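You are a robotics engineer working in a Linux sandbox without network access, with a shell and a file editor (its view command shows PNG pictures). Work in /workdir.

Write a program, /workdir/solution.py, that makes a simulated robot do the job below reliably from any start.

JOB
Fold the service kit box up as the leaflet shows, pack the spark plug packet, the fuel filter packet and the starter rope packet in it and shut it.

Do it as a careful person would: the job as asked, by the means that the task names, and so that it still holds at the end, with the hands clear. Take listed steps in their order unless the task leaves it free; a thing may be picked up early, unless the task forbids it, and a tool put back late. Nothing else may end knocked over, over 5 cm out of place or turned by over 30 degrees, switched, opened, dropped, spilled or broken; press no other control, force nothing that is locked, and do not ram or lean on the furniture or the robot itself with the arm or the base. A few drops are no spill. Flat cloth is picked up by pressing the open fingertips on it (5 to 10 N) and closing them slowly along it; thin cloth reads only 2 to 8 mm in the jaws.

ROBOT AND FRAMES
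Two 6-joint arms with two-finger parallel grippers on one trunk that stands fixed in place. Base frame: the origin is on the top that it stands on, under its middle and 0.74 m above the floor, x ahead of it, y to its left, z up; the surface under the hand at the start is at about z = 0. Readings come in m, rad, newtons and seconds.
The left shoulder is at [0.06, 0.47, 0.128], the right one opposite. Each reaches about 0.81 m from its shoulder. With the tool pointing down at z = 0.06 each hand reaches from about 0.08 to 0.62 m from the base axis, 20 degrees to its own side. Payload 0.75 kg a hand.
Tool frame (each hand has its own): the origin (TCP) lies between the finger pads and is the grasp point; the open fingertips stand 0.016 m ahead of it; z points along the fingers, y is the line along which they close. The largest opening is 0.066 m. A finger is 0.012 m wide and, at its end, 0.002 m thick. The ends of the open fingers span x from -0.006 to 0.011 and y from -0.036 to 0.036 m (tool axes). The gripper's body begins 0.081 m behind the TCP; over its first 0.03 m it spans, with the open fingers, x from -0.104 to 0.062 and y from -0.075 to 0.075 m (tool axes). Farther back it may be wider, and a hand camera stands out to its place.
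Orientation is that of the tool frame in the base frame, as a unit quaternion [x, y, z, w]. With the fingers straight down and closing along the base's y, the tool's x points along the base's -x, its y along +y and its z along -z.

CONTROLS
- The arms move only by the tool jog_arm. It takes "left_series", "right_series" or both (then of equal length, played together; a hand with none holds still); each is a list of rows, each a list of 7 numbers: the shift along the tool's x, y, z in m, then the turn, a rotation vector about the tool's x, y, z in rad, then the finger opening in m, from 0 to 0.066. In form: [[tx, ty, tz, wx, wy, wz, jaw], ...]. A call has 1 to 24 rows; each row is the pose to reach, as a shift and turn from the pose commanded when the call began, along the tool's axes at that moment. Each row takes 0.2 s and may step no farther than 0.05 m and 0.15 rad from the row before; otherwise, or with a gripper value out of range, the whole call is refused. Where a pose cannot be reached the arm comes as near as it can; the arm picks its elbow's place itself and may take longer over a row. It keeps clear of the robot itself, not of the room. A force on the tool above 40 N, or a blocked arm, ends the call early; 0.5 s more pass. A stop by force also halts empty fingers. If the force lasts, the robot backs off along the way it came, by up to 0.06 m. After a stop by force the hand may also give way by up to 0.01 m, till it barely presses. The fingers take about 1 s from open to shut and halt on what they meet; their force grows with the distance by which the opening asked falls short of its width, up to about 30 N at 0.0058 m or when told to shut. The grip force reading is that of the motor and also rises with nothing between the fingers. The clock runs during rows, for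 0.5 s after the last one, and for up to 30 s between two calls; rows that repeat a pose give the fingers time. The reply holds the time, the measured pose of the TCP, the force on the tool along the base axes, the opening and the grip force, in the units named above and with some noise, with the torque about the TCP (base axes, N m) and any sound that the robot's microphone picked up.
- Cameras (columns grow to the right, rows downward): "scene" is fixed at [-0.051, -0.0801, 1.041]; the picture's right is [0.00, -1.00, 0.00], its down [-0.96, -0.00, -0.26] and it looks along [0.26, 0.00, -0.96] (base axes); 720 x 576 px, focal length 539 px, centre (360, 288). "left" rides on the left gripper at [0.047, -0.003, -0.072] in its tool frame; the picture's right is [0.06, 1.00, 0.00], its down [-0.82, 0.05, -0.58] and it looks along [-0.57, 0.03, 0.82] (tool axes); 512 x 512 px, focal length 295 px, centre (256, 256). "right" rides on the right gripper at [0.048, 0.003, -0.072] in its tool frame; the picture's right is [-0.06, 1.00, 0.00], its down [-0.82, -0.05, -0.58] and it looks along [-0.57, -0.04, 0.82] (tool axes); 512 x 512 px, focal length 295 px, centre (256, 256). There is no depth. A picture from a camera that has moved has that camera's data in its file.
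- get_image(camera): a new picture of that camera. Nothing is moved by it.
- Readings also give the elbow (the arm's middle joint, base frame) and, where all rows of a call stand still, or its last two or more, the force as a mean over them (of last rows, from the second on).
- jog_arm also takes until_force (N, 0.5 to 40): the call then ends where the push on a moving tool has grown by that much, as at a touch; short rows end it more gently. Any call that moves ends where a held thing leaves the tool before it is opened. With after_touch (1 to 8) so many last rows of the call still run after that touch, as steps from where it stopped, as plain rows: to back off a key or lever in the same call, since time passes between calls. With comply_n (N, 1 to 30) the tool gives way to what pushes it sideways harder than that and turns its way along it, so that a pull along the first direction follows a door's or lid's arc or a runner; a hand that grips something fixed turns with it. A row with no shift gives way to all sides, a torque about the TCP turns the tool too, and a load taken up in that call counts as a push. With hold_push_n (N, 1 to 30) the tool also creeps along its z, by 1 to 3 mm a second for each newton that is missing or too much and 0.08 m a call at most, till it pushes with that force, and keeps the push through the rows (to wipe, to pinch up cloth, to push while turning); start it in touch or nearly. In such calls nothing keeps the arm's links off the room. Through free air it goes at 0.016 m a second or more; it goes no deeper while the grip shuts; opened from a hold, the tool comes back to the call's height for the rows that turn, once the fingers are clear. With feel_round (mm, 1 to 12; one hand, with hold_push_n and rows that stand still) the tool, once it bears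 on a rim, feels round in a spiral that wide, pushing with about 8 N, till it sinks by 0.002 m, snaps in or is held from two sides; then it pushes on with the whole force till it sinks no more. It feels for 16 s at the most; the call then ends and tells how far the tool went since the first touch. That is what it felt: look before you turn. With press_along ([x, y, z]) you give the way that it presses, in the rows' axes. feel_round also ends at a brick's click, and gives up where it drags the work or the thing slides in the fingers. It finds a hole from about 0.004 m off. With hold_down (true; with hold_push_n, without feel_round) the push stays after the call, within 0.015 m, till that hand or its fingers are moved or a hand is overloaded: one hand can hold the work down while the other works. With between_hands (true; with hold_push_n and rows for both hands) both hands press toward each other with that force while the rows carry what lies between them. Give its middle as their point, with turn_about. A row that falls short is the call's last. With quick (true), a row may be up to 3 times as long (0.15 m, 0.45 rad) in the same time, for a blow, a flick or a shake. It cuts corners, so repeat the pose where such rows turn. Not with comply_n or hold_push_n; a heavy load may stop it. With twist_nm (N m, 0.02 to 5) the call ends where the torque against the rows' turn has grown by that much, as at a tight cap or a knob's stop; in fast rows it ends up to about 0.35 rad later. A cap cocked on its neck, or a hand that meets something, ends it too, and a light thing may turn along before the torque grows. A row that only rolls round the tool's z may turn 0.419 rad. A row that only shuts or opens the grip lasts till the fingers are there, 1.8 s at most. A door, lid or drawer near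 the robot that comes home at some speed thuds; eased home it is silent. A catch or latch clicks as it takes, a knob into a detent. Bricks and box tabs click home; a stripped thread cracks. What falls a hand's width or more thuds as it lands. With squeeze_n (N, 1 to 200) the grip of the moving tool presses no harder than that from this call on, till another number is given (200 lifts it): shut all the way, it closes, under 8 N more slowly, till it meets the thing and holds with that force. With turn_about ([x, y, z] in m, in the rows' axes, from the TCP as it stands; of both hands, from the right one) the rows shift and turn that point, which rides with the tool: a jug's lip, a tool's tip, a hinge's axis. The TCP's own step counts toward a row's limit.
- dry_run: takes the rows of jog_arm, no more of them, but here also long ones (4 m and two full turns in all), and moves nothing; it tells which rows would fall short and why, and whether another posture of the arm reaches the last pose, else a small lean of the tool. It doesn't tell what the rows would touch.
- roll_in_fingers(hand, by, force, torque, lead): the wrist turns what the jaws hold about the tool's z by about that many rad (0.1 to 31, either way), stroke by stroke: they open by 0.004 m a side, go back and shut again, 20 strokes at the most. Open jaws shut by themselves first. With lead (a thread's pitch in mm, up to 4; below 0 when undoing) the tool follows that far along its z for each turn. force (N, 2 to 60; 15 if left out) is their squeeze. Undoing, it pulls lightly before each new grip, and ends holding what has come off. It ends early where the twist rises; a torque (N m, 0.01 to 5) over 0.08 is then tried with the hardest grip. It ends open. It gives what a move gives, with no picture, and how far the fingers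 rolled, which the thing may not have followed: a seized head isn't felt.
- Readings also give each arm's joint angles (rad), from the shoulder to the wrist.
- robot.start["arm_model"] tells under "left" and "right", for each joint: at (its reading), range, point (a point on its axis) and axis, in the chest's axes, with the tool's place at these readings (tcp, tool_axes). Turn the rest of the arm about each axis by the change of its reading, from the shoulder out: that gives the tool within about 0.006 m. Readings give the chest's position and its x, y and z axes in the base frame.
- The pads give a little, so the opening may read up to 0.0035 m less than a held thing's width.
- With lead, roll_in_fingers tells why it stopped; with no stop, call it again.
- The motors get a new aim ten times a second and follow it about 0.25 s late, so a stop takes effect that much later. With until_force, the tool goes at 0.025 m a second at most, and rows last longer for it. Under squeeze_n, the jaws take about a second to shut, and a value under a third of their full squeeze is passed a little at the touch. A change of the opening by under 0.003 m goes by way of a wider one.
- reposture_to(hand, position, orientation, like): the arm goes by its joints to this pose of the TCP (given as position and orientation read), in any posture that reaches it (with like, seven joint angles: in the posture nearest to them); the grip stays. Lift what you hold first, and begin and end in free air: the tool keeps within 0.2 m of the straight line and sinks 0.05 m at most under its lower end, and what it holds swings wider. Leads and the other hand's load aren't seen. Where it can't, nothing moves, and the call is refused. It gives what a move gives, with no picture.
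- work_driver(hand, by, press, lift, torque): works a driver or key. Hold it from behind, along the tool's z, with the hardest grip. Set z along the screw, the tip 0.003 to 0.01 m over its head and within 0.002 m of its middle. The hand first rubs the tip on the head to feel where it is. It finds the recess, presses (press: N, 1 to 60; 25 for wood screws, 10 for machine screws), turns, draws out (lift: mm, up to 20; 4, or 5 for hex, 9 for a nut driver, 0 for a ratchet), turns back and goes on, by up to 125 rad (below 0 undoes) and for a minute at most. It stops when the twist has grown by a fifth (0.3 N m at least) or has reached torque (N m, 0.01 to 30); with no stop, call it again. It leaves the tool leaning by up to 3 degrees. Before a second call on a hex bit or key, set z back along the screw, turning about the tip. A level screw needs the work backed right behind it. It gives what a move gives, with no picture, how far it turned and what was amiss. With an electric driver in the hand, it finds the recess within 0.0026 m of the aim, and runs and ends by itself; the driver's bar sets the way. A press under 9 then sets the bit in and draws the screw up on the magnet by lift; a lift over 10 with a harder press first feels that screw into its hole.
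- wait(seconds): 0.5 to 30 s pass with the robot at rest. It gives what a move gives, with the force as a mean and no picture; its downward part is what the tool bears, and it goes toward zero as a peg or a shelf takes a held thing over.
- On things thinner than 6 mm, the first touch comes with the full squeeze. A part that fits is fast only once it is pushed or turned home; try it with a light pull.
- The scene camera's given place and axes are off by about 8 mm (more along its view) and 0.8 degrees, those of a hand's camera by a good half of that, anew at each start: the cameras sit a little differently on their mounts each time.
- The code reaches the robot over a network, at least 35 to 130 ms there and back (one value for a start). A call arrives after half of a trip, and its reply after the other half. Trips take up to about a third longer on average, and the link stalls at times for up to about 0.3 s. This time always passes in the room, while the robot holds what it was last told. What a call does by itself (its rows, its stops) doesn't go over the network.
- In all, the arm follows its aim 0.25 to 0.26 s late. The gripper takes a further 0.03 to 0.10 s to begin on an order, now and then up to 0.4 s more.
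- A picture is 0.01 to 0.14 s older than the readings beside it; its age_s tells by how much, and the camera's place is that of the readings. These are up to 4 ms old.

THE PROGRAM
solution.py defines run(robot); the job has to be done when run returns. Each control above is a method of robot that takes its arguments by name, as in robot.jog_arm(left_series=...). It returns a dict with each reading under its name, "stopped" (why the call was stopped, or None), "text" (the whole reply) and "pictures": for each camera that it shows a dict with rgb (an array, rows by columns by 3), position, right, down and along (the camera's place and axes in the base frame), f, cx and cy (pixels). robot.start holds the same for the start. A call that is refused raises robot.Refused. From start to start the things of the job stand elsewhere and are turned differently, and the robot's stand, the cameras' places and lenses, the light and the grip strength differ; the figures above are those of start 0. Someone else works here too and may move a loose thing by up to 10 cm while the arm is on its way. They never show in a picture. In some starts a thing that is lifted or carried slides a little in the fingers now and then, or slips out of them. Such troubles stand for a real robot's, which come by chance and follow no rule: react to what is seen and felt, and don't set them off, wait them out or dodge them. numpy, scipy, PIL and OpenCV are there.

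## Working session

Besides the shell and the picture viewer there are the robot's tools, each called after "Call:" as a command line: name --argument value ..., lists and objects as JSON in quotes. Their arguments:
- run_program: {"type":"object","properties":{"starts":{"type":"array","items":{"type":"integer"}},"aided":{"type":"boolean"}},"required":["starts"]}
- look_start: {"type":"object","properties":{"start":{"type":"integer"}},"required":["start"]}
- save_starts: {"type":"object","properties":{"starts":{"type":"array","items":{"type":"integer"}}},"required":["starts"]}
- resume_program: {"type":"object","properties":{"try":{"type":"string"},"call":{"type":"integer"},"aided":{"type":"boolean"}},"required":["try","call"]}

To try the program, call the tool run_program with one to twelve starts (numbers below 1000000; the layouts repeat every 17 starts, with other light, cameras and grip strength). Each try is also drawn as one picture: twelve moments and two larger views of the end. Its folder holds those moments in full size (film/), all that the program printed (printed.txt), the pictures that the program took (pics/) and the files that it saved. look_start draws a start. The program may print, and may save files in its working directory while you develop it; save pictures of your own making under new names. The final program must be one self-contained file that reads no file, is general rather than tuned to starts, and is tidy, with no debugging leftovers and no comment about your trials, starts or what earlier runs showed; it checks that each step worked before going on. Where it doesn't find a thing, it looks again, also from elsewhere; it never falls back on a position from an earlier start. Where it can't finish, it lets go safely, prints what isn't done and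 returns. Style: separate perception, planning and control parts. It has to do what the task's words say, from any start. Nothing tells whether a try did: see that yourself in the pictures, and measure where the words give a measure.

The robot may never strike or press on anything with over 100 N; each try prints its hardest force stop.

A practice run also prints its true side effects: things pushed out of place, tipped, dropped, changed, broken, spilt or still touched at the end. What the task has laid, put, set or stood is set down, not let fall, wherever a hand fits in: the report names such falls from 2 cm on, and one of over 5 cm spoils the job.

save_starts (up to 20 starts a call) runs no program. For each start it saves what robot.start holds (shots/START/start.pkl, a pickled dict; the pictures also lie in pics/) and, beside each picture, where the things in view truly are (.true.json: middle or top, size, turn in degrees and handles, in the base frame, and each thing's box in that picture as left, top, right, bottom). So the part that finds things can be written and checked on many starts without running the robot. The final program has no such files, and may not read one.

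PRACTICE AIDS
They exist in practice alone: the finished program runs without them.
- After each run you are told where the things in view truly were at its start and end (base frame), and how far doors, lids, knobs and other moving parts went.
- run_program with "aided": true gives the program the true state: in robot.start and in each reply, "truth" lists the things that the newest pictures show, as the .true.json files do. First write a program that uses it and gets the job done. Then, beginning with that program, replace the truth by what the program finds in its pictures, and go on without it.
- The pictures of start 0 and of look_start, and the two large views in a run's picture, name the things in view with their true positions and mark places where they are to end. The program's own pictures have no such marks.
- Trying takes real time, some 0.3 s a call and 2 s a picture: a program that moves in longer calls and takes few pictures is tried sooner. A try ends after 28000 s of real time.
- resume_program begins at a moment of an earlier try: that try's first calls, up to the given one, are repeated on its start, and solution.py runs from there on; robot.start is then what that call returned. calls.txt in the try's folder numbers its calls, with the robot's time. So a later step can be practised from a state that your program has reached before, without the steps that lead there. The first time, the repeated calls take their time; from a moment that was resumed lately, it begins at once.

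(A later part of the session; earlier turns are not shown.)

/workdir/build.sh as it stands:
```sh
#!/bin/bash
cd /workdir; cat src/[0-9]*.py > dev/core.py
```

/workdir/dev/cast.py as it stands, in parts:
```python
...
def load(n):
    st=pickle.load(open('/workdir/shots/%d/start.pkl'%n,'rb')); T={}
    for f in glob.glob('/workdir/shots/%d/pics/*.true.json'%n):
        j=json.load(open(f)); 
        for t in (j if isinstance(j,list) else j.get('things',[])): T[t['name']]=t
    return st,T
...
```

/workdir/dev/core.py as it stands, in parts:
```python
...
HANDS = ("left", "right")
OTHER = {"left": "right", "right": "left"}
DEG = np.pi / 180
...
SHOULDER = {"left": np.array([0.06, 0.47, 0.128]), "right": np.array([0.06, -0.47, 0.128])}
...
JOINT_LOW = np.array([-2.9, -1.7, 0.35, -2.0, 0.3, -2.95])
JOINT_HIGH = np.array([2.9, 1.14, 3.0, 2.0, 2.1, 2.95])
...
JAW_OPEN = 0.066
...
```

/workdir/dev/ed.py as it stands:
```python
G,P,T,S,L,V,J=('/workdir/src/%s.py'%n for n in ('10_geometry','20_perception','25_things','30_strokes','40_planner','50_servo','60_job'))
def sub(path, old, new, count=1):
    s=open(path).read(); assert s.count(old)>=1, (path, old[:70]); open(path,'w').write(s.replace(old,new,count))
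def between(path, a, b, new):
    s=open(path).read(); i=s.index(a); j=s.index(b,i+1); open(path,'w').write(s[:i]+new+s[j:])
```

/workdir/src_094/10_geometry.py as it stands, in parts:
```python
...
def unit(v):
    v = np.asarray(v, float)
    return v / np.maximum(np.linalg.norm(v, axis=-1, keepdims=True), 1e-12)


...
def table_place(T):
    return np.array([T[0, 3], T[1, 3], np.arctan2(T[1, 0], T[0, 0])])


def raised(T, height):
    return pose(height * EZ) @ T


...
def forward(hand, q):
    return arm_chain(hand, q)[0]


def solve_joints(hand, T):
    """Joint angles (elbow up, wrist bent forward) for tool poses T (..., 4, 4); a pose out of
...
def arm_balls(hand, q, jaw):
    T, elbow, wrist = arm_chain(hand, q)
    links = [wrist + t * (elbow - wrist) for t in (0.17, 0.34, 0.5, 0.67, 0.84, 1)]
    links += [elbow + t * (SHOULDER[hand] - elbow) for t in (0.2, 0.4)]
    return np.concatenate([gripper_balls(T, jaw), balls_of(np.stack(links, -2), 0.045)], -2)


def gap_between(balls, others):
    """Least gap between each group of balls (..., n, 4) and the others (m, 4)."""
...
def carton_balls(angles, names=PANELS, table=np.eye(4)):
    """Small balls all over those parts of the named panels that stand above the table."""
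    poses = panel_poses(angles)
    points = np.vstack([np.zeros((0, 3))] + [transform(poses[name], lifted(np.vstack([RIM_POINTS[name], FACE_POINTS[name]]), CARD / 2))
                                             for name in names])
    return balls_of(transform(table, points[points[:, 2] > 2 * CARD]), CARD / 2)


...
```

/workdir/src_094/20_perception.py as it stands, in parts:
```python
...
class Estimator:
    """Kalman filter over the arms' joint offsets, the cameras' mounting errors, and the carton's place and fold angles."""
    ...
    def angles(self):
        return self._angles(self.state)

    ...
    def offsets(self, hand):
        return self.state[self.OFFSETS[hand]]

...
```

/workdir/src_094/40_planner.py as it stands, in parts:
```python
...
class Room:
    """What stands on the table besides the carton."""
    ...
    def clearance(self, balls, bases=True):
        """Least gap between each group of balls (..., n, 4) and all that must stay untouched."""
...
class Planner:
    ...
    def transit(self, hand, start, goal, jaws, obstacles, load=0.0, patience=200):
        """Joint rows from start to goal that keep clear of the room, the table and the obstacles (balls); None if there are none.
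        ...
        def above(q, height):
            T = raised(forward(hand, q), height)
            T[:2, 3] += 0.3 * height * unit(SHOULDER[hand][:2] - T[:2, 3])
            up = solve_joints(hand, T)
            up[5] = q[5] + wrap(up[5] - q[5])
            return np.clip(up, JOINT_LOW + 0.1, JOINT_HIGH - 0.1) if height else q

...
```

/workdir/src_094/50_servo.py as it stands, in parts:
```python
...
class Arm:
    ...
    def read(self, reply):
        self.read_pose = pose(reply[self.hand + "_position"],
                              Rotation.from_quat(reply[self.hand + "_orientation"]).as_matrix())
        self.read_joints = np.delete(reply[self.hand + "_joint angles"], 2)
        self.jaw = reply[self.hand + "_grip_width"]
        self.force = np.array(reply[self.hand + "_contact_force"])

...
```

```bash
cd /workdir && cat src/40_planner.py
```

```text
# ======================================================================================
# Planning: who does a stroke from where, and how the arms and the carton get there
# ======================================================================================


class Room:
    """What stands on the table besides the carton."""

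    # upright cylinders (x, y, radius, height): the foot of the robot's mast, and each arm's column and foot plate
    MAST_FOOT = [(0, 0, 0.048, 0.04), (0, 0, 0.036, 0.11)]
    BASES = [(0.06, y, r, h) for y in (-0.47, 0.47) for r, h in ((0.075, 0.17), (0.115, 0.025))]

    def __init__(self):
        self.leaflet, self.trinkets, self.packets = None, [], {}

    def clearance(self, balls, bases=True):
        """Least gap between each group of balls (..., n, 4) and all that must stay untouched."""
        x, y, z, radius = np.moveaxis(balls, -1, 0)
        gaps = np.hypot(x + 0.34 * np.clip(z - 0.1, 0, 0.47), y) - np.where(z > 0.6, 0.12, 0.032)      # the mast leans back and bears a head
        for cx, cy, r, height in self.MAST_FOOT + self.BASES * bases + [(*place, 0.025, 0.025) for place in self.trinkets]:
            gaps = np.minimum(gaps, np.maximum(np.hypot(x - cx, y - cy) - r, z - height))
        for packet in self.packets.values():
            beyond = np.abs(transform(inverse(table_pose(*packet.place)), balls[..., :3])) - np.array(packet.size) * [0.5, 0.5, 1]
            gaps = np.minimum(gaps, beyond.max(-1))
        if self.leaflet is None:
            return (gaps - radius).min(-1)
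        (width, depth, height), local = LEAFLET, transform(inverse(table_pose(*self.leaflet)), balls[..., :3])
        face = np.maximum((z * LEAFLET_LEAN - (local[..., 1] + depth / 2) * height) / np.hypot(LEAFLET_LEAN, height),
                          np.maximum(z - height, local[..., 1] - depth / 2))
        end = np.abs(local[..., 0]) - width / 2
        gaps = np.minimum(gaps, np.where((face > 0) & (end > 0), np.hypot(face, end), np.maximum(face, end)))
        return (gaps - radius).min(-1)


Keys = namedtuple("Keys", "poses jaws forces stages")


def key_poses(legs, last):
    """A few waypoints that stand for a whole stroke, each with the number of the carton's shape at that moment."""
    keys = []
    for name, leg in legs.items():
        if name == "back":      # retraces the work
            continue
        stages = np.linspace(*{"work": (0, last - 1), "hover": (0, 0), "reach": (0, 0)}.get(name, (last, last)), len(leg))
        for point, stage in zip(leg, stages):
            move = point.pose - keys[-1][0] if keys else np.ones((4, 4))
            if (point is leg[-1] or np.linalg.norm(move[:3, 3]) > 0.028 or np.abs(move[:3, :3]).max() > 0.45
                    or np.linalg.norm(point.force - keys[-1][2]) > 7):
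                keys.append((*point, round(stage)))
    return Keys(*(np.array(column) for column in zip(*keys)))


def as_commanded(balls, forces):
    """A working gripper's balls (keys, n, 4), and the same about as they lie towards the holding one in the
    commanded poses, which is where the robot checks them."""
    shift = forces * [0.0018, 0.0018, 0.0008] + 0.025 * EZ
    return np.concatenate([balls, balls + lifted(shift, 0.0)[:, None]]).reshape(-1, 4)


def gap_between_arms(hand, joints, jaws, forces, holder):
    """Least gap between a working arm and the holding arm with the joint angles holder, as they are and as commanded."""
    other = OTHER[hand]
    gaps = [gap_between(arm_balls(hand, joints, jaws), arm_balls(other, holder, 0.0)).min() + 0.005]
    for q, jaw, force in zip(joints, jaws, forces):
        gaps.append(gap_between(arm_balls(hand, q + joint_yield(hand, q, force), jaw),
                                arm_balls(other, holder + joint_yield(other, holder, bracing(force)), 0.0)))
    return min(gaps) - 0.005


Stance = namedtuple("Stance", "score hand stroke hold posture")
HOVER = 0.04


class Choices:
    """A step's strokes and holds, rated as far as that does not depend on where the carton lies.
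    Ratings are 1 with all the wanted margins and 0 where something touches or a joint is at its limit."""

    def __init__(self, step, failures=()):
        """failures are the hands and postures with which the step has been tried in vain."""
        self.step, self.failures = step, failures
        shapes = [carton_balls(shape) for shape in step.shapes]
        card = np.vstack(shapes[:-1])
        card = card[np.unique(np.round(card[:, :3] / 0.006), axis=0, return_index=True)[1]]
        bystanders = carton_balls(step.shapes[0], set(PANELS) - step.touched)
        self.keys = [key_poses(stroke.legs, len(shapes) - 1) for stroke in step.strokes]
        swept = [gripper_balls(keys.poses, keys.jaws) for keys in self.keys]
        self.stroke_costs = np.array([stroke.cost for stroke in step.strokes], float)
        self.stroke_ratings = np.array([min(self.off_table(path).min(), gap_between(path[:, ABOVE_TIPS], bystanders).min() + 0.004,
                                            *(gap_between(balls[ABOVE_FINGERS], shapes[stage]) for balls, stage in zip(path, keys.stages)))
                                        for path, keys in zip(swept, self.keys)]) / 0.008
        if not step.holds:
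            return
        holds, costs, margins = (np.array(column) for column in zip(*step.holds))
        balls = gripper_balls(holds, np.zeros(len(holds)))
        ratings = np.minimum(self.off_table(balls), gap_between(balls[:, ABOVE_TIPS], card) - margins) / 0.008
        keep = ratings >= min(0.3, ratings.max())
        self.holds, self.hold_costs, self.hold_ratings = holds[keep], costs[keep], ratings[keep]
        self.pair_ratings = np.array([np.minimum(gap_between(balls[keep], as_commanded(path, keys.forces)) / 0.02,
                                                 self._steadiness(keys)) for path, keys in zip(swept, self.keys)])

    def _steadiness(self, keys):
        """Rating of each hold by the moment with which the stroke would spin the carton about it."""
        levers = (keys.poses @ np.r_[TIP, 1])[:, None, :3] - (self.holds @ np.r_[TIP, 1])[:, :3]
        return (0.95 - np.abs(np.cross(levers, keys.forces[:, None])[..., 2]).max(0)) / 0.55

    def posture(self, hand, number, cartons):
        """The joint angles halfway through a stroke."""
        poses = self.keys[number].poses
        return solve_joints(hand, cartons @ poses[len(poses) // 2])

    def costs(self, hand, cartons):
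        """By carton pose and stroke; what is like a failure costs more."""
        costs = np.tile(self.stroke_costs, (len(cartons), 1))
        for failed in (posture for who, posture in self.failures if who == hand):
            away = np.stack([self.posture(hand, k, cartons) - failed for k in range(len(self.keys))], 1)
            costs += 0.2 * np.exp(-away ** 2 @ [3, 5, 5, 1, 1, 0.05])
        return costs

    @staticmethod
    def off_table(balls):
        return (balls[..., ABOVE_FINGERS, 2] - balls[..., ABOVE_FINGERS, 3]).min(-1) - CARD


class Planner:
    PARKED = {hand: tool_at([0.25, 0.47 * s, 0.19], tool_axes(-EZ, EY)) for hand, s in (("left", 1), ("right", -1))}
    GRID = np.arange(0.06, 0.421, 0.02), np.arange(-0.32, 0.141, 0.02), np.arange(-180, 180, 10) * DEG
    JOINT_STEP = np.array([0.07, 0.07, 0.08, 0.11, 0.11, 0.13])
    VIEWS = [pointing_down(bearing, lean, roll) for lean, bearings in ((0, (0, 30, 60)), (20, range(0, 360, 60)), (36, range(0, 360, 45)),
                                                                       (50, range(0, 360, 30))) for bearing in bearings for roll in range(4)]

    def __init__(self, room, estimator):
        self.room, self.estimator = room, estimator
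        self.places = np.stack(np.meshgrid(*self.GRID, indexing="ij"), -1).reshape(-1, 3)

    def reach(self, hand, poses, jaws, forces=None):
        """Rating of each path of tool poses (..., n, 4, 4) by joint limits, by the forces to exert and by the room."""
        q = solve_joints(hand, poses)
        ratings = joint_margin(q - self.estimator.offsets(hand)).min(-1) / 0.2
        if q.shape[-2] > 1:
            ratings[np.abs(np.diff(q, axis=-2)).max((-1, -2)) > 2.5] = -1
        # with the elbow nearly straight or nearly shut, the joints' friction reads as so much force that little is left to work with
        ratings = np.minimum(ratings, np.interp(q[..., 2] - ELBOW_SET, np.array([10, 55, 125, 155]) * DEG, [0, 1, 1, 0]).min(-1))
        good = ratings > 0
        if good.any() and forces is not None and forces.any():
            ratings[good] = np.minimum(ratings[good], (40 - push_reading(hand, q[good], forces[good]).max(-1)) / 10)
        if good.any():
            balls = arm_balls(hand, q[good], np.broadcast_to(jaws, q.shape[:-1])[good])
            ratings[good] = np.minimum(ratings[good], self.room.clearance(balls).min(-1) / 0.02)
        return np.minimum(ratings, 1)

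    def _scores(self, choices, cartons, hand):
        """Scores by carton pose, stroke and hold, with this hand doing the stroke."""
        strokes = np.stack([self.reach(hand, cartons[:, None] @ keys.poses, keys.jaws, keys.forces @ np.swapaxes(cartons[:, :3, :3], 1, 2))
                            if rating > 0 else -np.ones(len(cartons)) for keys, rating in zip(choices.keys, choices.stroke_ratings)], 1)
        strokes = np.minimum(strokes, choices.stroke_ratings)
        if not choices.step.holds:
            return (strokes - choices.costs(hand, cartons))[..., None]
        holds, useful = -np.ones((len(cartons), len(choices.holds))), strokes.max(1) > 0
        holds[useful] = self.reach(OTHER[hand], (cartons[useful, None] @ choices.holds)[:, :, None], 0.0)
        ratings = np.minimum(np.minimum(strokes[:, :, None], choices.pair_ratings), np.minimum(holds, choices.hold_ratings)[:, None])
        return ratings - choices.costs(hand, cartons)[..., None] - choices.hold_costs

    def survey(self, choices, places):
        """The best score of a step at each of these places of the carton, before the arms are checked against each other."""
        if not len(places):
            return np.zeros(0)
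        parts = np.array_split(table_pose(*places.T), 1 + len(places) // 25)
        return np.concatenate([np.max([self._scores(choices, part, hand).max((1, 2)) for hand in HANDS], 0) for part in parts])

    def stance(self, choices, carton, held=None):
        """The best hand, stroke and hold for a step; held is the hand and hold already in place, which is liked."""
        best, card = Stance(-1, None, None, None, None), carton_balls(choices.step.shapes[0], table=carton)
        for hand in HANDS:
            scores = self._scores(choices, carton[None], hand)[0]
            if choices.step.holds and held and held[0] == OTHER[hand]:
                scores[:, np.abs(choices.holds - held[1]).max((1, 2)) < 1e-6] += 0.1
            for index in np.argsort(-scores, axis=None)[:200]:
                i, j = np.unravel_index(index, scores.shape)
                if scores[i, j] <= max(best.score, 0):
                    break
                (poses, jaws, forces, _), hold = choices.keys[i], choices.holds[j] if choices.step.holds else None
                holder = solve_joints(OTHER[hand], self.PARKED[OTHER[hand]] if hold is None else carton @ hold)
                gap = gap_between_arms(hand, solve_joints(hand, carton @ poses), jaws, forces @ carton[:3, :3].T, holder)
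                score = min(scores[i, j], gap / 0.02)
                if score > max(best.score, 0) and self._way_in(hand, carton @ poses[0], np.vstack([arm_balls(OTHER[hand], holder, 0.0), card])):
                    best = Stance(score, hand, choices.step.strokes[i], hold, choices.posture(hand, i, carton))
        return best

    def _way_in(self, hand, T, obstacles):
        ends = solve_joints(hand, np.array([self.PARKED[hand], T]))
        return self.transit(hand, *ends, [JAW_OPEN], obstacles, patience=0) is not None

    # ---- sliding the carton ----

    def carton_clearance(self, angles, places):
        """Gap between the carton and the room at each place; flat card may lie under an arm's foot plate."""
        rim = carton_rim(angles)
        rim = rim[np.unique(np.round(rim / [0.03, 0.03, 1]), axis=0, return_index=True)[1]]
        standing, gaps = rim[:, 2] > 2 * CARD, []
        for part in np.array_split(table_pose(*places.T), 1 + len(places) // 1000):
            balls = balls_of(rim @ np.swapaxes(part[:, :3, :3], 1, 2) + part[:, None, :3, 3], 0.006)
            gap = self.room.clearance(balls, bases=False)
            gaps.append(np.minimum(gap, self.room.clearance(balls[:, standing])) if standing.any() else gap)
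        return np.concatenate(gaps)

    @staticmethod
    def effort(move):
        return np.linalg.norm(move * [1, 1, 0.2], axis=-1)

    def slides(self, angles, start):
        """Cost of sliding the carton from start to each of self.places, their clearances, and each one's predecessor."""
        shape, gaps = tuple(len(axis) for axis in self.GRID), self.carton_clearance(angles, self.places)
        toll = 1 + np.clip((0.03 - gaps) / 0.015, 0, None) ** 2 + 300 * (gaps < -0.008)
        index, spacing = np.arange(len(gaps)).reshape(shape), np.array([axis[1] - axis[0] for axis in self.GRID])
        padded, links = np.pad(np.pad(index, [(0, 0), (0, 0), (1, 1)], "wrap"), [(1, 1), (1, 1), (0, 0)], constant_values=-1), []
        for move in itertools.product((-1, 0, 1), repeat=3):
            neighbour = padded[tuple(slice(1 + d, 1 + d + n) for d, n in zip(move, shape))]
            a, b = index[neighbour >= 0], neighbour[neighbour >= 0]
            links.append((self.effort(spacing * move) * (toll[a] + toll[b]) / 2, a, b))
        away = self.effort(self.moves(start, self.places))
        near = np.argsort(away)[:10]
        links.append(((away[near] + 1e-4) * toll[near], np.full(len(near), len(gaps)), near))
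        costs, a, b = (np.concatenate(part) for part in zip(*links))
        costs, before = csgraph.dijkstra(csr_matrix((costs, (a, b)), (len(gaps) + 1,) * 2), indices=len(gaps), return_predecessors=True)
        return costs[:-1], gaps, before[:-1]

    @staticmethod
    def moves(start, places):
        moves = places - start
        moves[..., 2] = wrap(moves[..., 2])
        return moves

    def route(self, angles, start, goal):
        """Places in small steps along which the carton slides from start to the place numbered goal."""
        before, chain = self.slides(angles, start)[2], [goal]
        while before[chain[-1]] < len(before):
            chain.append(before[chain[-1]])
        chain = np.vstack([start, self.places[chain[::-1]]])
        chain[:, 2] = np.unwrap(chain[:, 2])
        gaps, route, i = self.carton_clearance(angles, chain), [chain[:1]], 0
        while i < len(chain) - 1:
            for j in range(len(chain) - 1, i, -1):
                line = np.linspace(chain[i], chain[j], 2 + int(self.effort(chain[j] - chain[i]) / 0.012))[1:]
                if j == i + 1 or self.carton_clearance(angles, line).min() > min(gaps[i:j + 1].min() - 0.002, 0.025):
                    break
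            route.append(line)
            i = j
        return np.vstack(route)

    def best_place(self, angles, start, groups, shunned, enough):
        """The place from which the most of the coming work can be done. groups yields the tasks in the order in which
        they are due, each task a list of Choices; gives the place's number, or None if none allows a task of the first group."""
        costs, gaps, _ = self.slides(angles, start)
        usable = (gaps > 0.008) & (costs < 8)
        for place in shunned:
            usable &= self.effort(self.moves(place, self.places)) > 0.035
        candidates = np.flatnonzero(usable)
        draw = np.random.default_rng(len(shunned)).random(len(candidates))
        candidates = candidates[np.argsort(draw * (0.5 + costs[candidates]))[:420]]
        values = -0.9 * np.sqrt(costs[candidates]) + np.minimum(gaps[candidates], 0.04) * 10
        running, first = np.ones(len(candidates), bool), None
        for group in groups:
            places, done = self.places[candidates[running]], []
            for task in group:
                scores = np.ones(len(places))
                for choices in task:
                    alive = scores > enough
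                    scores[alive] = np.minimum(scores[alive], self.survey(choices, places[alive]))
                done.append(scores > enough)
                values[running] += np.where(done[-1], 0.7 * scores if first else 2 * np.minimum(scores, 0.9), 0)
            if not first:
                first, values[~np.any(done, 0)] = group, -np.inf
            running[running] = np.all(done, 0)
            if not running.any():
                break
            running &= values >= np.sort(values)[-60:][0]
        for k in np.argsort(-values)[:12]:
            if np.isfinite(values[k]) and any(self.stance(task[0], table_pose(*self.places[candidates[k]])).score > enough for task in first):
                return candidates[k]
        return None

    def slide_grip(self, angles, route):
        """The hand and handle that take the carton farthest along the route, and the number of its places that they cover."""
        cartons, card, best = table_pose(*route.T), carton_balls(angles), (0, None, None, 0)
        for handle in handles(angles):
            poses = np.array([handle.hover.pose, handle.grip.pose])
            if gap_between(gripper_balls(poses, [handle.grip.jaw] * 2)[:, ABOVE_FINGERS], card).min() < 0.005:
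                continue
            for hand in HANDS:
                ratings = np.minimum.accumulate(self.reach(hand, cartons[:, None] @ poses, handle.hover.jaw))
                jumps = np.abs(np.diff(solve_joints(hand, cartons @ poses[1]), axis=0)).max(1) > 1
                count = int(((ratings > 0.2) & (np.r_[0, np.cumsum(jumps)] == 0)).sum())
                value = (count - 1) * (1 + ratings[count - 1] - handle.cost)
                if count > 1 and value > best[0]:
                    best = value, hand, handle, count
        return best[1:]

    # ---- carrying packets ----

    def _grasp_ratings(self, hand, places, poses, jaws, obstacles):
        """Ratings by pose of the packet and by grasp."""
        tools = places[:, None] @ poses
        ratings = self.reach(hand, np.stack([withdrawn(tools, 0.07), tools, raised(tools, 0.07)], -3), jaws[:, None])
        for k in np.flatnonzero(ratings.max(1) > 0):
            good, near = ratings[k] > 0, obstacles[np.linalg.norm(obstacles[:, :3] - places[k, :3, 3], axis=1) < 0.25]
            balls = gripper_balls(np.stack([tools[k, good], raised(tools[k, good], 0.03)]), np.tile(jaws[good], (2, 1)))
            gaps = np.minimum(gap_between(balls, near).min(0) + 0.004, Choices.off_table(balls[0]))
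            ratings[k, good] = np.minimum(ratings[k, good], gaps / 0.01)
        return ratings

    def carry(self, packet, goals, costs, obstacles):
        """The hand, grasp, width and goal with which to carry a packet to one of the goals, or else to a spot from which
        another grasp can; None if there is no way."""
        poses, widths, extra = grasps(packet.size)

        def rated(places, opening):
            ratings = np.array([self._grasp_ratings(hand, places, poses, np.minimum(widths + opening, JAW_OPEN), obstacles) for hand in HANDS])
            return np.where(ratings > 0.15, ratings - extra, -9)

        def free(places):
            balls = np.array([packet_balls(packet._replace(place=np.zeros(3)), T) for T in places])
            return np.minimum(self.room.clearance(balls), gap_between(balls, obstacles))

        taking = rated(table_pose(*packet.place)[None], 0.02)
        setting = rated(goals, 0.008) - costs[:, None] - 9 * (free(goals) < 0.002)[:, None]
        scores = np.minimum(taking, setting)
        if scores.max() < -1:
            goals = table_pose(*np.array(list(itertools.product(np.arange(0.14, 0.5, 0.08), np.arange(-0.3, 0.4, 0.08), np.arange(8) * np.pi / 4))).T)
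            goals = goals[free(goals) > 0.04]
            there = rated(goals, 0.02)
            scores = np.minimum(np.minimum(taking, there), np.minimum(there, setting.max(1, keepdims=True)).max((0, 2))[:, None])
        hand, goal, grasp = np.unravel_index(scores.argmax(), scores.shape)
        return (HANDS[hand], poses[grasp], widths[grasp], goals[goal]) if scores.max() > -1 else None

    # ---- free moves ----

    def viewpoints(self, hand, point, distance, obstacles):
        """Tool poses that point at point from that far, and what it costs to take them."""
        poses = np.array([pose(point - distance * axes[:, 2], axes) for axes in self.VIEWS])
        gaps = gap_between(arm_balls(hand, solve_joints(hand, poses), JAW_OPEN), obstacles)
        ratings = np.minimum(self.reach(hand, poses[:, None], JAW_OPEN), gaps / 0.03)
        return poses[ratings > 0.45], (2 - ratings + poses[:, 2, 2])[ratings > 0.45]

    def transit(self, hand, start, goal, jaws, obstacles, load=0.0, patience=200):
        """Joint rows from start to goal that keep clear of the room, the table and the obstacles (balls); None if there are none.
        load is the radius of what the hand carries."""
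        def above(q, height):
            T = raised(forward(hand, q), height)
            T[:2, 3] += 0.3 * height * unit(SHOULDER[hand][:2] - T[:2, 3])
            up = solve_joints(hand, T)
            up[5] = q[5] + wrap(up[5] - q[5])
            return np.clip(up, JOINT_LOW + 0.1, JOINT_HIGH - 0.1) if height else q

        def rated(corners):
            rows = np.vstack([np.linspace(a, b, 2 + int(np.max(np.abs(b - a) / self.JOINT_STEP)))[1:]
                              for a, b in zip(corners, corners[1:]) if b is not a])
            balls = arm_balls(hand, np.vstack([start, (np.vstack([start, rows[:-1]]) + rows) / 2, rows]), max(jaws))
            gaps = (balls[..., 2] - balls[..., 3]).min(1)
            balls[:, 2:4, 3] += load
            gaps = np.minimum(gaps, np.minimum(self.room.clearance(balls), gap_between(balls, obstacles)))
            blocked = gaps.min() < min(0.006, gaps[0] - 0.002, gaps[-1] - 0.002)
            return np.inf if blocked else len(rows) + 30 * (np.clip(1 - gaps / 0.028, 0, 1) ** 2).sum(), rows

        heights = (0, 0.05, 0.11, 0.2)
        tries = [rated([start, above(start, a), above(goal, b), goal]) for a, b in itertools.product(heights, heights) if abs(a - b) < 0.12]
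        draw, parked = np.random.default_rng(0), solve_joints(hand, self.PARKED[hand])
        while len(tries) < patience and (min(cost for cost, _ in tries) == np.inf or 13 < len(tries) < 40):
            ends = [above(q, draw.choice(heights[:3])) for q in (start, goal)]
            via = draw.dirichlet([1, 1, 1]) @ [*ends, parked] + draw.normal(0, 0.2, 6)
            tries.append(rated([start, ends[0], above(via, 0.01 + 0.2 * draw.random()), ends[1], goal]))
        cost, rows = min(tries, key=lambda found: found[0])
        return rows if cost < np.inf else None
```

```bash
cd /workdir && cat > /tmp/t3.py <<'EOF'
import sys; sys.path.insert(0,'/workdir/dev')
from d import *
for run,n in (('094_start111',330),):
    st=pickle.load(open('/workdir/runs/%s/snap%d.pkl'%(run,n),'rb'))
    E=Estimator(); E.__dict__.update(st['E']); R=Room(); R.__dict__.update(st['room']); Pn=Planner(R,E)
    q={h:st['arms'][h]['read_joints']+E.offsets(h) for h in HANDS}
    print(table_place(E.carton), {k:round(v/DEG) for k,v in E.angles.items()})
    for h in HANDS: print(h,q[h]/DEG,forward(h,q[h])[:3,3]*1e3,forward(h,q[h])[:3,2]*100, st['arms'][h]['jaw'])
    print(st['job']['held'])
    card=carton_balls(E.angles,table=E.carton)
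    for h in HANDS:
        print(h,solve_joints(h,forward(h,q[h]))/DEG, solve_joints(h,Planner.PARKED[h])/DEG)
        b=arm_balls(h,q[h],JAW_OPEN);  o=arm_balls(OTHER[h],q[OTHER[h]],st['arms'][OTHER[h]]['jaw'])
        print('room',R.clearance(b)*1e3,'card',gap_between(b,card)*1e3,'other',gap_between(b,o)*1e3)
        for hgt in (0.02,0.05,0.11,0.2):
            T=raised(forward(h,q[h]),hgt); T[:2,3]+=0.3*hgt*unit(SHOULDER[h][:2]-T[:2,3]); b=arm_balls(h,solve_joints(h,T),JAW_OPEN)
            print(hgt,solve_joints(h,T)/DEG,'room',np.round(R.clearance(b)*1e3),'card',np.round(gap_between(b,card)*1e3),'other',np.round(gap_between(b,o)*1e3))
EOF
python /tmp/t3.py; grep -n "" runs/094_start111/say.txt | sed -n '/@3[0-3][0-9]/p' | cut -c1-220 | head -40
```

```text
[ 0.  0. -2.] {'floor': 0, 'front wall': 44, 'wall top': -1, 'inner wall': 6, 'back wall': 0, 'lid': 0, 'flap': 0, 'left side': 86, 'left front ear': 84, 'left back ear': 85, 'left wing': 0, 'right side': 85, 'right front ear': 85, 'right back ear': 82, 'right wing': 0}
left [  0. -32. 123.   0.  88.   0.] [254. 469. 207.] [   1.   -0. -100.] 0.0658
right [57. 36. 72. 23. 69. 95.] [285.  11.  59.] [-27.  27. -93.] 0.0
None
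left [  0. -32. 123.   0.  88.   0.] [ -0. -32. 123.  -0.  88.  -0.]
room 84.83761011256121 card 294.7977769433705 other 373.6021700279362
0.02 [  0. -33. 120.   0.  92.   0.] room 84.0 card 305.0 other 381.0
0.05 [  0. -34. 115.   0.  99.   0.] room 82.0 card 322.0 other 394.0
0.11 [  0. -34. 103.   0. 111.   0.] room 82.0 card 359.0 other 419.0
0.2 [  0. -30.  81.   0. 129.   0.] room 87.0 card 364.0 other 463.0
right [57. 36. 72. 23. 69. 95.] [  0. -32. 123.   0.  88.   0.]
room 9.93437971572142 card 10.72136597058013 other 373.69648042667035
0.02 [57. 34. 72. 23. 71. 95.] room 5.0 card 20.0 other 373.0
0.05 [57. 30. 72. 23. 74. 97.] room -2.0 card 46.0 other 373.0
0.11 [56. 24. 70. 22. 82. 99.] room 15.0 card 105.0 other 378.0
0.2 [ 56.  19.  61.  22.  95. 104.] room 70.0 card 194.0 other 397.0
24:310 t732 c57 LIFT FW @301 l 0.87/0.02 (2) -> FW13 IW-3(0) e[0. 3. 0.]
25:328 t778 c60 FOLD FW @320 l 0.77/0.10 (2) -> FW44 IW6(1) e[-0.  3.  0.]
```

```bash
cd /workdir && cat > /tmp/e1.py <<'EOF'
import sys; sys.path.insert(0,'dev')
from ed import *
s=open(L).read()
a=s.index("        def rated(corners):")
new='''        def gaps_at(rows):
            balls = arm_balls(hand, rows, max(jaws))
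            gaps = (balls[..., 2] - balls[..., 3]).min(1)
            balls[:, 2:4, 3] += load
            return np.minimum(gaps, np.minimum(self.room.clearance(balls), gap_between(balls, obstacles)))

        def rated(corners):
            rows = np.vstack([np.linspace(a, b, 2 + int(np.max(np.abs(b - a) / self.JOINT_STEP)))[1:]
                              for a, b in zip(corners, corners[1:]) if b is not a])
            gaps = gaps_at(np.vstack([start, (np.vstack([start, rows[:-1]]) + rows) / 2, rows]))
            blocked = gaps.min() < min(0.006, gaps[0] - 0.002, gaps[-1] - 0.002)
            return np.inf if blocked else len(rows) + 30 * (np.clip(1 - gaps / 0.028, 0, 1) ** 2).sum(), rows

        def way_out(q):
            """Small steps from q, each to where there is more room."""
            steps = [q]
            while len(steps) < 20 and gaps_at(steps[-1][None])[0] < 0.05:
                near = np.clip(steps[-1] + draw.uniform(-1, 1, (80, 6)) * draw.random((80, 1)) * self.JOINT_STEP, JOINT_LOW + 0.1, JOINT_HIGH - 0.1)
                steps.append(near[gaps_at(near).argmax()])
            return steps

        heights = (0, 0.05, 0.11, 0.2)
        tries = [rated([start, above(start, a), above(goal, b), goal]) for a, b in itertools.product(heights, heights) if abs(a - b) < 0.12]
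        draw, parked, out, back = np.random.default_rng(0), solve_joints(hand, self.PARKED[hand]), [start], [goal]
        while len(tries) < patience and (min(cost for cost, _ in tries) == np.inf or 13 < len(tries) < 40):
            if len(tries) % 40 == 0 and len(tries) >= 120:
                out, back = way_out(start), way_out(goal)
            ends = [above(q, draw.choice(heights[:3])) for q in (out[-1], back[-1])]
            via = draw.dirichlet([1, 1, 1]) @ [*ends, parked] + draw.normal(0, 0.2, 6)
            tries.append(rated([*out, ends[0], above(via, 0.01 + 0.2 * draw.random()), ends[1], *back[::-1]]))
        cost, rows = min(tries, key=lambda found: found[0])
        return rows if cost < np.inf else None


'''
s=s[:a]+new
s=s.replace("load=0.0, patience=200)","load=0.0, patience=320)")
open(L,'w').write(s)
EOF
python /tmp/e1.py; tail -c 300 src_094/40_planner.py | od -c | tail -3; ./build.sh; cat > /tmp/t4.py <<'EOF'
import sys,time; sys.path.insert(0,'/workdir/dev')
from d import *
for run,n,h in (('094_start111',330,'right'),('090_start25',254,'left'),('090_start28',249,'left')):
    st=pickle.load(open('/workdir/runs/%s/snap%d.pkl'%(run,n),'rb'))
    E=Estimator(); E.__dict__.update(st['E']); R=Room(); R.__dict__.update(st['room']); Pn=Planner(R,E)
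    q={h:st['arms'][h]['read_joints']+E.offsets(h) for h in HANDS}
    card=carton_balls(E.angles,table=E.carton); o=arm_balls(OTHER[h],q[OTHER[h]],st['arms'][OTHER[h]]['jaw'])
    t=time.time(); rows=Pn.transit(h,q[h],solve_joints(h,Planner.PARKED[h]),(0,JAW_OPEN),np.vstack([card,o]))
    print(run,None if rows is None else len(rows),time.time()-t, R.leaflet)
    if rows is not None:
        b=arm_balls(h,rows,JAW_OPEN); print(np.round(R.clearance(b)*1e3)); print(np.round(gap_between(b,card)*1e3))
EOF
python /tmp/t4.py
```

```text
0000420   f       c   o   s   t       <       n   p   .   i   n   f    
0000440   e   l   s   e       N   o   n   e  \n  \n  \n
0000454
094_start111 35 0.7731623649597168 [ 0. -0. -1.]
[41. 48. 54. 59. 63. 58. 44. 62. 83. 86. 89. 92. 94. 95. 96. 97. 96. 96. 94. 94. 93. 93. 92. 91. 90. 90. 89. 88. 87. 86. 85. 83. 82. 84. 85.]
[ 36.  49.  62.  80.  99. 140. 169. 201. 237. 276. 318. 357. 394. 432. 464. 470. 474. 478. 480. 480. 481. 481. 482. 482. 482. 482. 482. 482. 481. 471. 462. 453. 444. 434. 425.]
090_start25 None 3.765291213989258 [ 1. -0. -2.]
090_start28 38 0.7627847194671631 [ 0. -0. -2.]
[21. 28. 32. 49. 53. 56. 58. 62. 67. 74. 79. 81. 83. 85. 87. 89. 90. 92. 93. 94. 95. 95. 96. 96. 96. 97. 96. 96. 96. 95. 94. 94. 93. 91. 90. 89. 87. 85.]
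[ 35.  34.  89. 139. 165. 188. 211. 209. 203. 198. 195. 194. 196. 197. 196. 197. 201. 207. 215. 226. 239. 244. 252. 263. 271. 278. 287. 299. 311. 325. 339. 354. 370. 385. 400. 415. 430. 445.]
```

```bash
cd /workdir && cat src/10_geometry.py
```

```text
import contextlib
import copy
import functools
import itertools
import re
from collections import Counter, namedtuple

import cv2
import numpy as np
from scipy.optimize import least_squares
from scipy.sparse import csgraph, csr_matrix
from scipy.spatial.distance import cdist
from scipy.spatial.transform import Rotation

# ======================================================================================
# Geometry: poses (4 x 4 matrices), the arms and the carton
# ======================================================================================

EX, EY, EZ = np.eye(3)
HANDS = ("left", "right")
OTHER = {"left": "right", "right": "left"}
DEG = np.pi / 180


def unit(v):
    v = np.asarray(v, float)
    return v / np.maximum(np.linalg.norm(v, axis=-1, keepdims=True), 1e-12)


def rotation(vector):
    angle = max(float(np.dot(vector, vector)) ** 0.5, 1e-12)
    x, y, z = np.divide(vector, angle)
    K = np.array([[0, -z, y], [z, 0, -x], [-y, x, 0]])
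    return np.eye(3) + np.sin(angle) * K + (1 - np.cos(angle)) * K @ K


def rotation_vector(matrix):
    return Rotation.from_matrix(matrix).as_rotvec()


def pose(position=(0, 0, 0), axes=np.eye(3)):
    T = np.eye(4)
    T[:3, :3], T[:3, 3] = axes, position
    return T


def inverse(T):
    return pose(-T[:3, :3].T @ T[:3, 3], T[:3, :3].T)


def transform(T, points):
    return np.asarray(points, float) @ T[:3, :3].T + T[:3, 3]


def _about(axis, angle):
    c, s = np.cos(angle), np.sin(angle)
    i, j = (axis + 1) % 3, (axis + 2) % 3
    R = np.zeros(np.shape(angle) + (3, 3))
    R[..., axis, axis] = 1
    R[..., i, i] = R[..., j, j] = c
    R[..., j, i], R[..., i, j] = s, -s
    return R


def table_pose(x, y, yaw):
    T = np.zeros(np.shape(yaw) + (4, 4))
    T[..., :3, :3], T[..., 0, 3], T[..., 1, 3], T[..., 3, 3] = _about(2, yaw), x, y, 1
    return T


def table_place(T):
    return np.array([T[0, 3], T[1, 3], np.arctan2(T[1, 0], T[0, 0])])


def raised(T, height):
    return pose(height * EZ) @ T


def withdrawn(T, distance):
    return T @ pose(-distance * EZ)


def tool_axes(pointing, closing):
    """Tool orientation from the way the fingers point and the line along which they close."""
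    z = unit(pointing)
    y = unit(closing - z * (z @ closing))
    return np.column_stack([np.cross(y, z), y, z])


def blend(A, B, t):
    turn = rotation_vector(A[:3, :3].T @ B[:3, :3])
    return pose(A[:3, 3] + t * (B[:3, 3] - A[:3, 3]), A[:3, :3] @ rotation(t * turn))


def wrap(angle):
    return (angle + np.pi) % (2 * np.pi) - np.pi


# ---- arms ----------------------------------------------------------------------------

SHOULDER = {"left": np.array([0.06, 0.47, 0.128]), "right": np.array([0.06, -0.47, 0.128])}
SENSE = {"left": -1.0, "right": 1.0}
UPPER_ARM, FOREARM, HAND_LENGTH, ELBOW_SET = 0.3059, 0.3, 0.2, 0.1962
JOINT_LOW = np.array([-2.9, -1.7, 0.35, -2.0, 0.3, -2.95])
JOINT_HIGH = np.array([2.9, 1.14, 3.0, 2.0, 2.1, 2.95])
JOINT_STIFFNESS = np.array([155, 260, 230, 55, 62, 30.0])      # N m per rad
JOINT_FRICTION = np.array([0.15, 2.6, 2.0, 0.1, 0.2, 0.05])     # N m, as it shows in the force reading
JAW_OPEN = 0.066
TIP = np.array([0.0035, 0.0, 0.0155])      # middle of the shut fingertips in the tool frame
NO_FORCE = np.zeros(3)

Waypoint = namedtuple("Waypoint", "pose jaw force", defaults=(None, NO_FORCE))


def arm_chain(hand, q):
    """Tool poses, elbows and wrists for joint angles q (..., 6)."""
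    q, s = np.asarray(q, float), SENSE[hand]
    waist = _about(2, s * q[..., 0])
    elbow = SHOULDER[hand] + UPPER_ARM * (waist @ _about(1, q[..., 1] + ELBOW_SET))[..., 2]
    forearm = waist @ _about(1, q[..., 1] + q[..., 2])
    wrist = elbow + FOREARM * forearm[..., 2]
    R = forearm @ _about(2, s * q[..., 3]) @ _about(1, q[..., 4]) @ _about(2, s * q[..., 5])
    T = np.zeros(q.shape[:-1] + (4, 4))
    T[..., :3, :3], T[..., :3, 3], T[..., 3, 3] = R, wrist + HAND_LENGTH * R[..., 2], 1
    return T, elbow, wrist


def forward(hand, q):
    return arm_chain(hand, q)[0]


def solve_joints(hand, T):
    """Joint angles (elbow up, wrist bent forward) for tool poses T (..., 4, 4); a pose out of
    reach gives the stretched arm, which lies outside the joint limits."""
    s, R = SENSE[hand], T[..., :3, :3]
    d = T[..., :3, 3] - HAND_LENGTH * R[..., 2] - SHOULDER[hand]
    yaw = np.arctan2(d[..., 1], d[..., 0])
    cos = np.clip(((d * d).sum(-1) - UPPER_ARM ** 2 - FOREARM ** 2) / (2 * UPPER_ARM * FOREARM), -1, 1)
    bend = np.arccos(cos)
    lift = (np.arctan2(np.hypot(d[..., 0], d[..., 1]), d[..., 2])
            - np.arctan2(FOREARM * np.sin(bend), UPPER_ARM + FOREARM * cos))
    M = np.swapaxes(_about(2, yaw) @ _about(1, lift + bend), -1, -2) @ R
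    return np.stack([s * yaw, lift - ELBOW_SET, bend + ELBOW_SET, s * np.arctan2(M[..., 1, 2], M[..., 0, 2]),
                     np.arccos(np.clip(M[..., 2, 2], -1, 1)), s * np.arctan2(M[..., 2, 1], -M[..., 2, 0])], -1)


def joint_margin(q):
    return np.minimum(q - JOINT_LOW, JOINT_HIGH - q).min(-1)


def joint_axes(hand, q):
    """Direction of each joint's axis and a point on it."""
    (T, elbow, wrist), s = arm_chain(hand, q), SENSE[hand]
    waist = _about(2, s * q[0])
    forearm = waist @ _about(1, q[1] + q[2])
    axes = [s * EZ, waist[:, 1], waist[:, 1], s * forearm[:, 2], (forearm @ _about(2, s * q[3]))[:, 1], s * T[:3, 2]]
    return np.array(axes), np.array([SHOULDER[hand], SHOULDER[hand], elbow, wrist, wrist, wrist])


def gravity_torque(hand, q):
    (T, elbow, wrist), (axes, points) = arm_chain(hand, q), joint_axes(hand, q)
    links = [(0.8, 0.35 * SHOULDER[hand] + 0.65 * elbow, 2), (0.75, 0.4 * elbow + 0.6 * wrist, 3),
             (0.65, wrist + T[:3, :3] @ [-0.01, 0, 0.085], 6)]
    torque = np.zeros(6)
    for mass, centre, n in links:
        torque[:n] += (np.cross(centre - points[:n], -9.81 * mass * EZ) * axes[:n]).sum(1)
    return torque


def joint_yield(hand, q, force):
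    """How far the joints give way when the fingertips exert force."""
    axes, points = joint_axes(hand, q)
    return np.cross(axes, transform(forward(hand, q), TIP) - points) @ force / JOINT_STIFFNESS


def bracing(force):
    """The force of the hand that holds the carton down while the other exerts force; the table's friction helps it."""
    return np.r_[-0.6 * force[:2], -16.0 - 0.6 * max(force[2], 0)]


def friction_force(hand, q, heading):
    """What the joints' friction adds to the force that the arm believes it exerts."""
    axes, points = joint_axes(hand, q)
    return np.linalg.solve(np.hstack([np.cross(axes, forward(hand, q)[:3, 3] - points), axes]), JOINT_FRICTION * heading)[:3]


def push_reading(hand, q, force):
    """About what the arm reads while it builds up force against the friction of its shoulder and elbow; q is (..., 6)."""
    T, elbow, wrist = arm_chain(hand, q)
    axis = unit(np.cross(EZ, wrist - SHOULDER[hand]))
    a, b = (JOINT_FRICTION[j] * np.sign((np.cross(axis, T[..., :3, 3] - joint) * force).sum(-1, keepdims=True))
            for j, joint in ((1, SHOULDER[hand]), (2, elbow)))
    friction = (a * (wrist - elbow) - b * (wrist - SHOULDER[hand])) / (UPPER_ARM * FOREARM * np.sin(q[..., 2:3] - ELBOW_SET) + 1e-6)
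    return np.linalg.norm(force + friction, axis=-1)


def fingertip(side, jaw):
    """Middle of one fingertip's inner edge in the tool frame; side 0 gives the point between both."""
    return TIP + side * jaw / 2 * EY


def tool_at(point, axes, tool_point=TIP):
    """The tool pose that puts tool_point on point."""
    return pose(np.asarray(point, float) - axes @ tool_point, axes)


# Balls that enclose the robot: x, y, z in the tool frame and radius, in mm.
_FINGER = np.array([(3.5, 2, 10, 5.5), (3.5, 3.5, 0, 8), (3.5, 6, -15, 11), (3.5, 9, -34, 15), (3.5, 13, -55, 19),
                    (0, 21, -72, 20)])
_PALM = np.array([(0, y, -93, 29) for y in (-50, -25, 0, 25, 50)]
                 + [(47, 0, -72, 22), (-82, 0, -108, 31), (-48, 0, -112, 28), (0, 0, -130, 36), (0, 0, -168, 36), (0, 0, -200, 40)])
GRIPPER_BALLS = np.vstack([np.stack([_FINGER, _FINGER * [1, -1, 1, 1]], 1).reshape(-1, 4), _PALM]) / 1000
JAW_TRAVEL = np.outer([0.5, -0.5] * len(_FINGER) + [0] * len(_PALM), EY)
ABOVE_TIPS, ABOVE_FINGERS = slice(4, None), slice(2 * len(_FINGER), None)


def balls_of(centres, radius):
    return np.concatenate([centres, np.broadcast_to(radius, np.shape(centres)[:-1])[..., None]], -1)


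def gripper_balls(T, jaw):
    local = GRIPPER_BALLS[:, :3] + np.asarray(jaw, float)[..., None, None] * JAW_TRAVEL
    return balls_of(local @ np.swapaxes(T[..., :3, :3], -1, -2) + T[..., None, :3, 3], GRIPPER_BALLS[:, 3])


def arm_balls(hand, q, jaw):
    T, elbow, wrist = arm_chain(hand, q)
    links = [wrist + t * (elbow - wrist) for t in (0.17, 0.34, 0.5, 0.67, 0.84, 1)]
    links += [elbow + t * (SHOULDER[hand] - elbow) for t in (0.2, 0.4)]
    return np.concatenate([gripper_balls(T, jaw), balls_of(np.stack(links, -2), 0.045)], -2)


def gap_between(balls, others):
    """Least gap between each group of balls (..., n, 4) and the others (m, 4)."""
    others = np.reshape(others, (-1, 4))
    if not len(others):
        return np.ones(balls.shape[:-2])
    parts = np.array_split(balls.reshape(-1, 4), 1 + balls.size * len(others) // 4000000)
    gaps = np.concatenate([(cdist(part[:, :3], others[:, :3]) - others[:, 3]).min(1) - part[:, 3] for part in parts])
    return gaps.reshape(balls.shape[:-1]).min(-1)


# ---- carton --------------------------------------------------------------------------
# Carton frame: origin on the table under the middle of the floor, x across, y towards the lid.

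CARD = 0.003
HALF_WIDTH, HALF_DEPTH, RIM = 0.0965, 0.0616, 0.050
EAR_HINGE, WING_HINGE, LID_HINGE, FLAP_HINGE = 0.0584, 0.092, 0.1085, 0.2216

Panel = namedtuple("Panel", "parent hinge outward outline cut")


def _panel(parent, hinge, outward, corners, creases, mirror=1):
    """corners run anticlockwise, in mm on the flat blank; creases numbers the sides that are not cut."""
    outline = np.array(corners, float) * [mirror, 1] / 1000
    cut = [(outline[i], outline[(i + 1) % len(outline)])[::mirror] for i in range(len(outline)) if i not in creases]
    return Panel(parent, np.array([hinge[0] * mirror, hinge[1], CARD / 2]),
                 np.array([outward[0] * mirror, outward[1], 0.0]), outline[::mirror], cut)


def _both_halves(corners):
    return corners + [(-x, y) for x, y in corners[::-1]]


def _blank():
    floor = _panel(None, (0, 0), (0, 1), _both_halves([(96.5, -61.6), (96.5, 61.6)]), range(4))
    for x0, x1 in ((0.035, 0.0715), (-0.0715, -0.035)):
        slot = np.array([(x0, -0.0528), (x1, -0.0528), (x1, -0.0571), (x0, -0.0571)])
        floor.cut.extend(zip(slot, np.roll(slot, -1, 0)))
    panels = {
        "floor": floor,
        "front wall": _panel("floor", (0, -HALF_DEPTH), (0, -1), _both_halves([(98.2, -109.2), (98.2, -61.6)]), (1, 3)),
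        "wall top": _panel("front wall", (0, -0.1087), (0, -1), _both_halves([(93.9, -115.6), (94.3, -109.2)]), (1, 3)),
        "inner wall": _panel("wall top", (0, -0.1156), (0, -1), _both_halves(
            [(36.2, -160.8), (37.2, -163.8), (69.4, -163.8), (70.4, -160.8), (91.2, -160.8), (93.9, -115.6)]), (5,)),
        "back wall": _panel("floor", (0, HALF_DEPTH), (0, 1), _both_halves([(96.9, 61.6), (96.9, 108.5)]), (1, 3)),
        "lid": _panel("back wall", (0, LID_HINGE), (0, 1), _both_halves([(93, 108.5), (93, 222.5)]), range(4)),
        "flap": _panel("lid", (0, FLAP_HINGE), (0, 1), _both_halves([(87.5, 222.5), (75.9, 261.8)]), (3,)),
    }
    for name, s in (("left", -1), ("right", 1)):
        side = name + " side"
        panels[side] = _panel("floor", (HALF_WIDTH, 0), (1, 0),
                              [(96.5, -58.4), (143.9, -58.4), (143.9, 58.4), (96.5, 58.4)], (0, 2, 3), s)
        panels[name + " front ear"] = _panel(
            side, (0.121, -EAR_HINGE), (0, -1),
            [(99.9, -58.4), (99.9, -118.3), (131.9, -118.3), (142, -98.2), (142, -58.4)], (4,), s)
        panels[name + " back ear"] = _panel(
            side, (0.121, EAR_HINGE), (0, 1), [(99.9, 58.4), (142, 58.4), (142, 93.3), (132, 113.4), (99.9, 113.4)], (0,), s)
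        panels[name + " wing"] = _panel(
            "lid", (WING_HINGE, 0.165), (1, 0), [(93, 115.5), (102.5, 117.7), (114.8, 129.4), (123.8, 143.3),
                                                 (131.5, 158.6), (131.5, 200.9), (93, 216)], (6,), s)
    return panels


PANELS = _blank()
FLAT = {name: 0.0 for name in PANELS}
HINGE_AXES = {name: np.cross(panel.outward, EZ) for name, panel in PANELS.items()}


def crease_turn(name, angle):
    """What a fold by angle (any shape) does to a panel, seen from its parent."""
    axis, hinge, T = np.abs(HINGE_AXES[name]).argmax(), PANELS[name].hinge, np.zeros(np.shape(angle) + (4, 4))
    T[..., :3, :3] = _about(axis, angle * HINGE_AXES[name][axis])
    T[..., :3, 3], T[..., 3, 3] = hinge - T[..., :3, :3] @ hinge, 1
    return T


def panel_pose(angles, name):
    """The pose that takes a panel's points from the flat blank to their folded places."""
    return panel_pose(angles, PANELS[name].parent) @ crease_turn(name, angles[name]) if PANELS[name].parent else np.eye(4)


def panel_poses(angles):
    poses = {"floor": np.eye(4)}
    for name, panel in list(PANELS.items())[1:]:
        poses[name] = poses[panel.parent] @ crease_turn(name, angles[name])
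    return poses


def family(name):
    """A panel and all that hang on it."""
    return {name}.union(*(family(child) for child, panel in PANELS.items() if panel.parent == name))


NUMBERS = {name: number for number, name in enumerate(PANELS)}
CARRIES = np.array([[part in family(name) and name != "floor" for part in PANELS] for name in PANELS])


def folded(name, fold):
    """The angles that make up a fold. The narrow wall top and the inner wall go together, under the latter's name;
    the lower of their creases takes the fold first."""
    if name != "inner wall":
        return {name: fold}
    lower = min(max(fold / 2, fold - 20 * DEG), 90 * DEG)
    return {"wall top": lower, "inner wall": fold - lower}


def fold_of(angles, name):
    return sum(angles[part] for part in folded(name, 0))


ROLLED = {"front wall": 89.5 * DEG, "wall top": 86 * DEG, "inner wall": 93 * DEG}


def is_rolled(angles):
    """Whether the front stands as it only does with its tabs in their slots."""
    return angles["front wall"] > 80 * DEG and fold_of(angles, "inner wall") > 155 * DEG


def tucked(wall, slope):
    """The folds of a lid that slopes up by so much from level, with its flap's edge against the inner wall."""
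    ridge = HALF_DEPTH + (LID_HINGE - HALF_DEPTH) * np.cos(wall) - (FLAP_HINGE - LID_HINGE) * np.cos(slope)
    return {"back wall": wall, "lid": np.pi - slope - wall, "flap": slope + np.arccos(np.clip((ridge + 0.0517) / 0.0402, -1, 1))}


def lid_slope(angles):
    return np.pi - angles["back wall"] - angles["lid"]


def is_ajar(angles):
    """Whether the lid is so low that its flap must be caught in the carton or on the front wall."""
    return lid_slope(angles) < 30 * DEG


SPRUNG = {"back wall": 46 * DEG, "lid": 44 * DEG, "flap": 56 * DEG}      # a lid that has been pushed down but has not caught


def inside_outline(outline, points):
    """Which of the points (..., 2) lie in the polygon."""
    a, b = outline, np.roll(outline, -1, 0)
    x, y = points[..., 0, None], points[..., 1, None]
    crossing = a[:, 0] + (y - a[:, 1]) * (b[:, 0] - a[:, 0]) / np.where(b[:, 1] == a[:, 1], 1, b[:, 1] - a[:, 1])
    return (((a[:, 1] > y) != (b[:, 1] > y)) & (x < crossing)).sum(-1) % 2 == 1


def along_segments(segments, spacing):
    """Evenly spread points on line segments, with the direction of the segment at each."""
    points, directions = [], []
    for a, b in segments:
        n = max(1, int(np.linalg.norm(b - a) / spacing))
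        points.append(a + np.outer(np.arange(1, n + 1) / (n + 1), b - a))
        directions.append(np.tile(unit(b - a), (n, 1)))
    return np.vstack(points), np.vstack(directions)


def lifted(points, z):
    return np.concatenate([points, np.full(np.shape(points)[:-1] + (1,), z)], -1)


def _face_points(outline, spacing):
    low, high = outline.min(0), outline.max(0)
    counts = np.maximum(np.round((high - low) / spacing), 1).astype(int)
    grid = np.stack(np.meshgrid(*[(np.arange(n) + 0.5) / n for n in counts]), -1).reshape(-1, 2)
    points = low + grid * (high - low)
    return points[inside_outline(outline, points)]


FACE_POINTS = {name: _face_points(panel.outline, 0.012) for name, panel in PANELS.items()}
RIM_POINTS = {name: np.vstack([panel.outline, along_segments(zip(panel.outline, np.roll(panel.outline, -1, 0)), 0.012)[0]])
              for name, panel in PANELS.items()}


def carton_balls(angles, names=PANELS, table=np.eye(4)):
    """Small balls all over those parts of the named panels that stand above the table."""
    poses = panel_poses(angles)
    points = np.vstack([np.zeros((0, 3))] + [transform(poses[name], lifted(np.vstack([RIM_POINTS[name], FACE_POINTS[name]]), CARD / 2))
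                                             for name in names])
    return balls_of(transform(table, points[points[:, 2] > 2 * CARD]), CARD / 2)


def carton_rim(angles):
    poses = panel_poses(angles)
    return np.vstack([transform(poses[name], lifted(RIM_POINTS[name], CARD / 2)) for name in PANELS])


# A crease is a spring up to its elastic range. Beyond, it folds under a steady moment and keeps part of the fold.
CREASE_MOMENT, CREASE_RANGE, CREASE_SET = 1.8, 14.5 * DEG, 0.585      # the moment in N m per m of crease


def rest_after(fold):
    return max(0.0, CREASE_SET * (fold - CREASE_RANGE))


def crease_moment(name, angle, rest):
    length, farthest = np.ptp(PANELS[name].outline @ HINGE_AXES[name][:2]), CREASE_RANGE + max(rest, 0) / CREASE_SET
    return CREASE_MOMENT * length * np.clip((angle - rest) / (farthest - rest), -1, 1)


# ---- other things --------------------------------------------------------------------

PACKETS = {"starter rope": (0.056, 0.046, 0.018), "fuel filter": (0.046, 0.030, 0.020), "spark plug": (0.075, 0.022, 0.020)}
LEAFLET, LEAFLET_LEAN = (0.420, 0.193, 0.265), 0.153      # a board on a foot; its top leans so far back along its own y

Packet = namedtuple("Packet", "place size doubt")      # the size as it lies, height last; how far off the place may be


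def cuboid_corners(size):
    return np.array(list(itertools.product((-0.5, 0.5), (-0.5, 0.5), (0, 1)))) * size


def packet_balls(packet, frame=np.eye(4)):
    length, width, height = packet.size
    grid = itertools.product(*[np.linspace(-1, 1, int(side / 0.01) + 1) * (side / 2 - 0.007) for side in (length, width)])
    return balls_of(transform(frame @ table_pose(*packet.place), lifted(np.array(list(grid)), height - 0.007)), 0.008)
```

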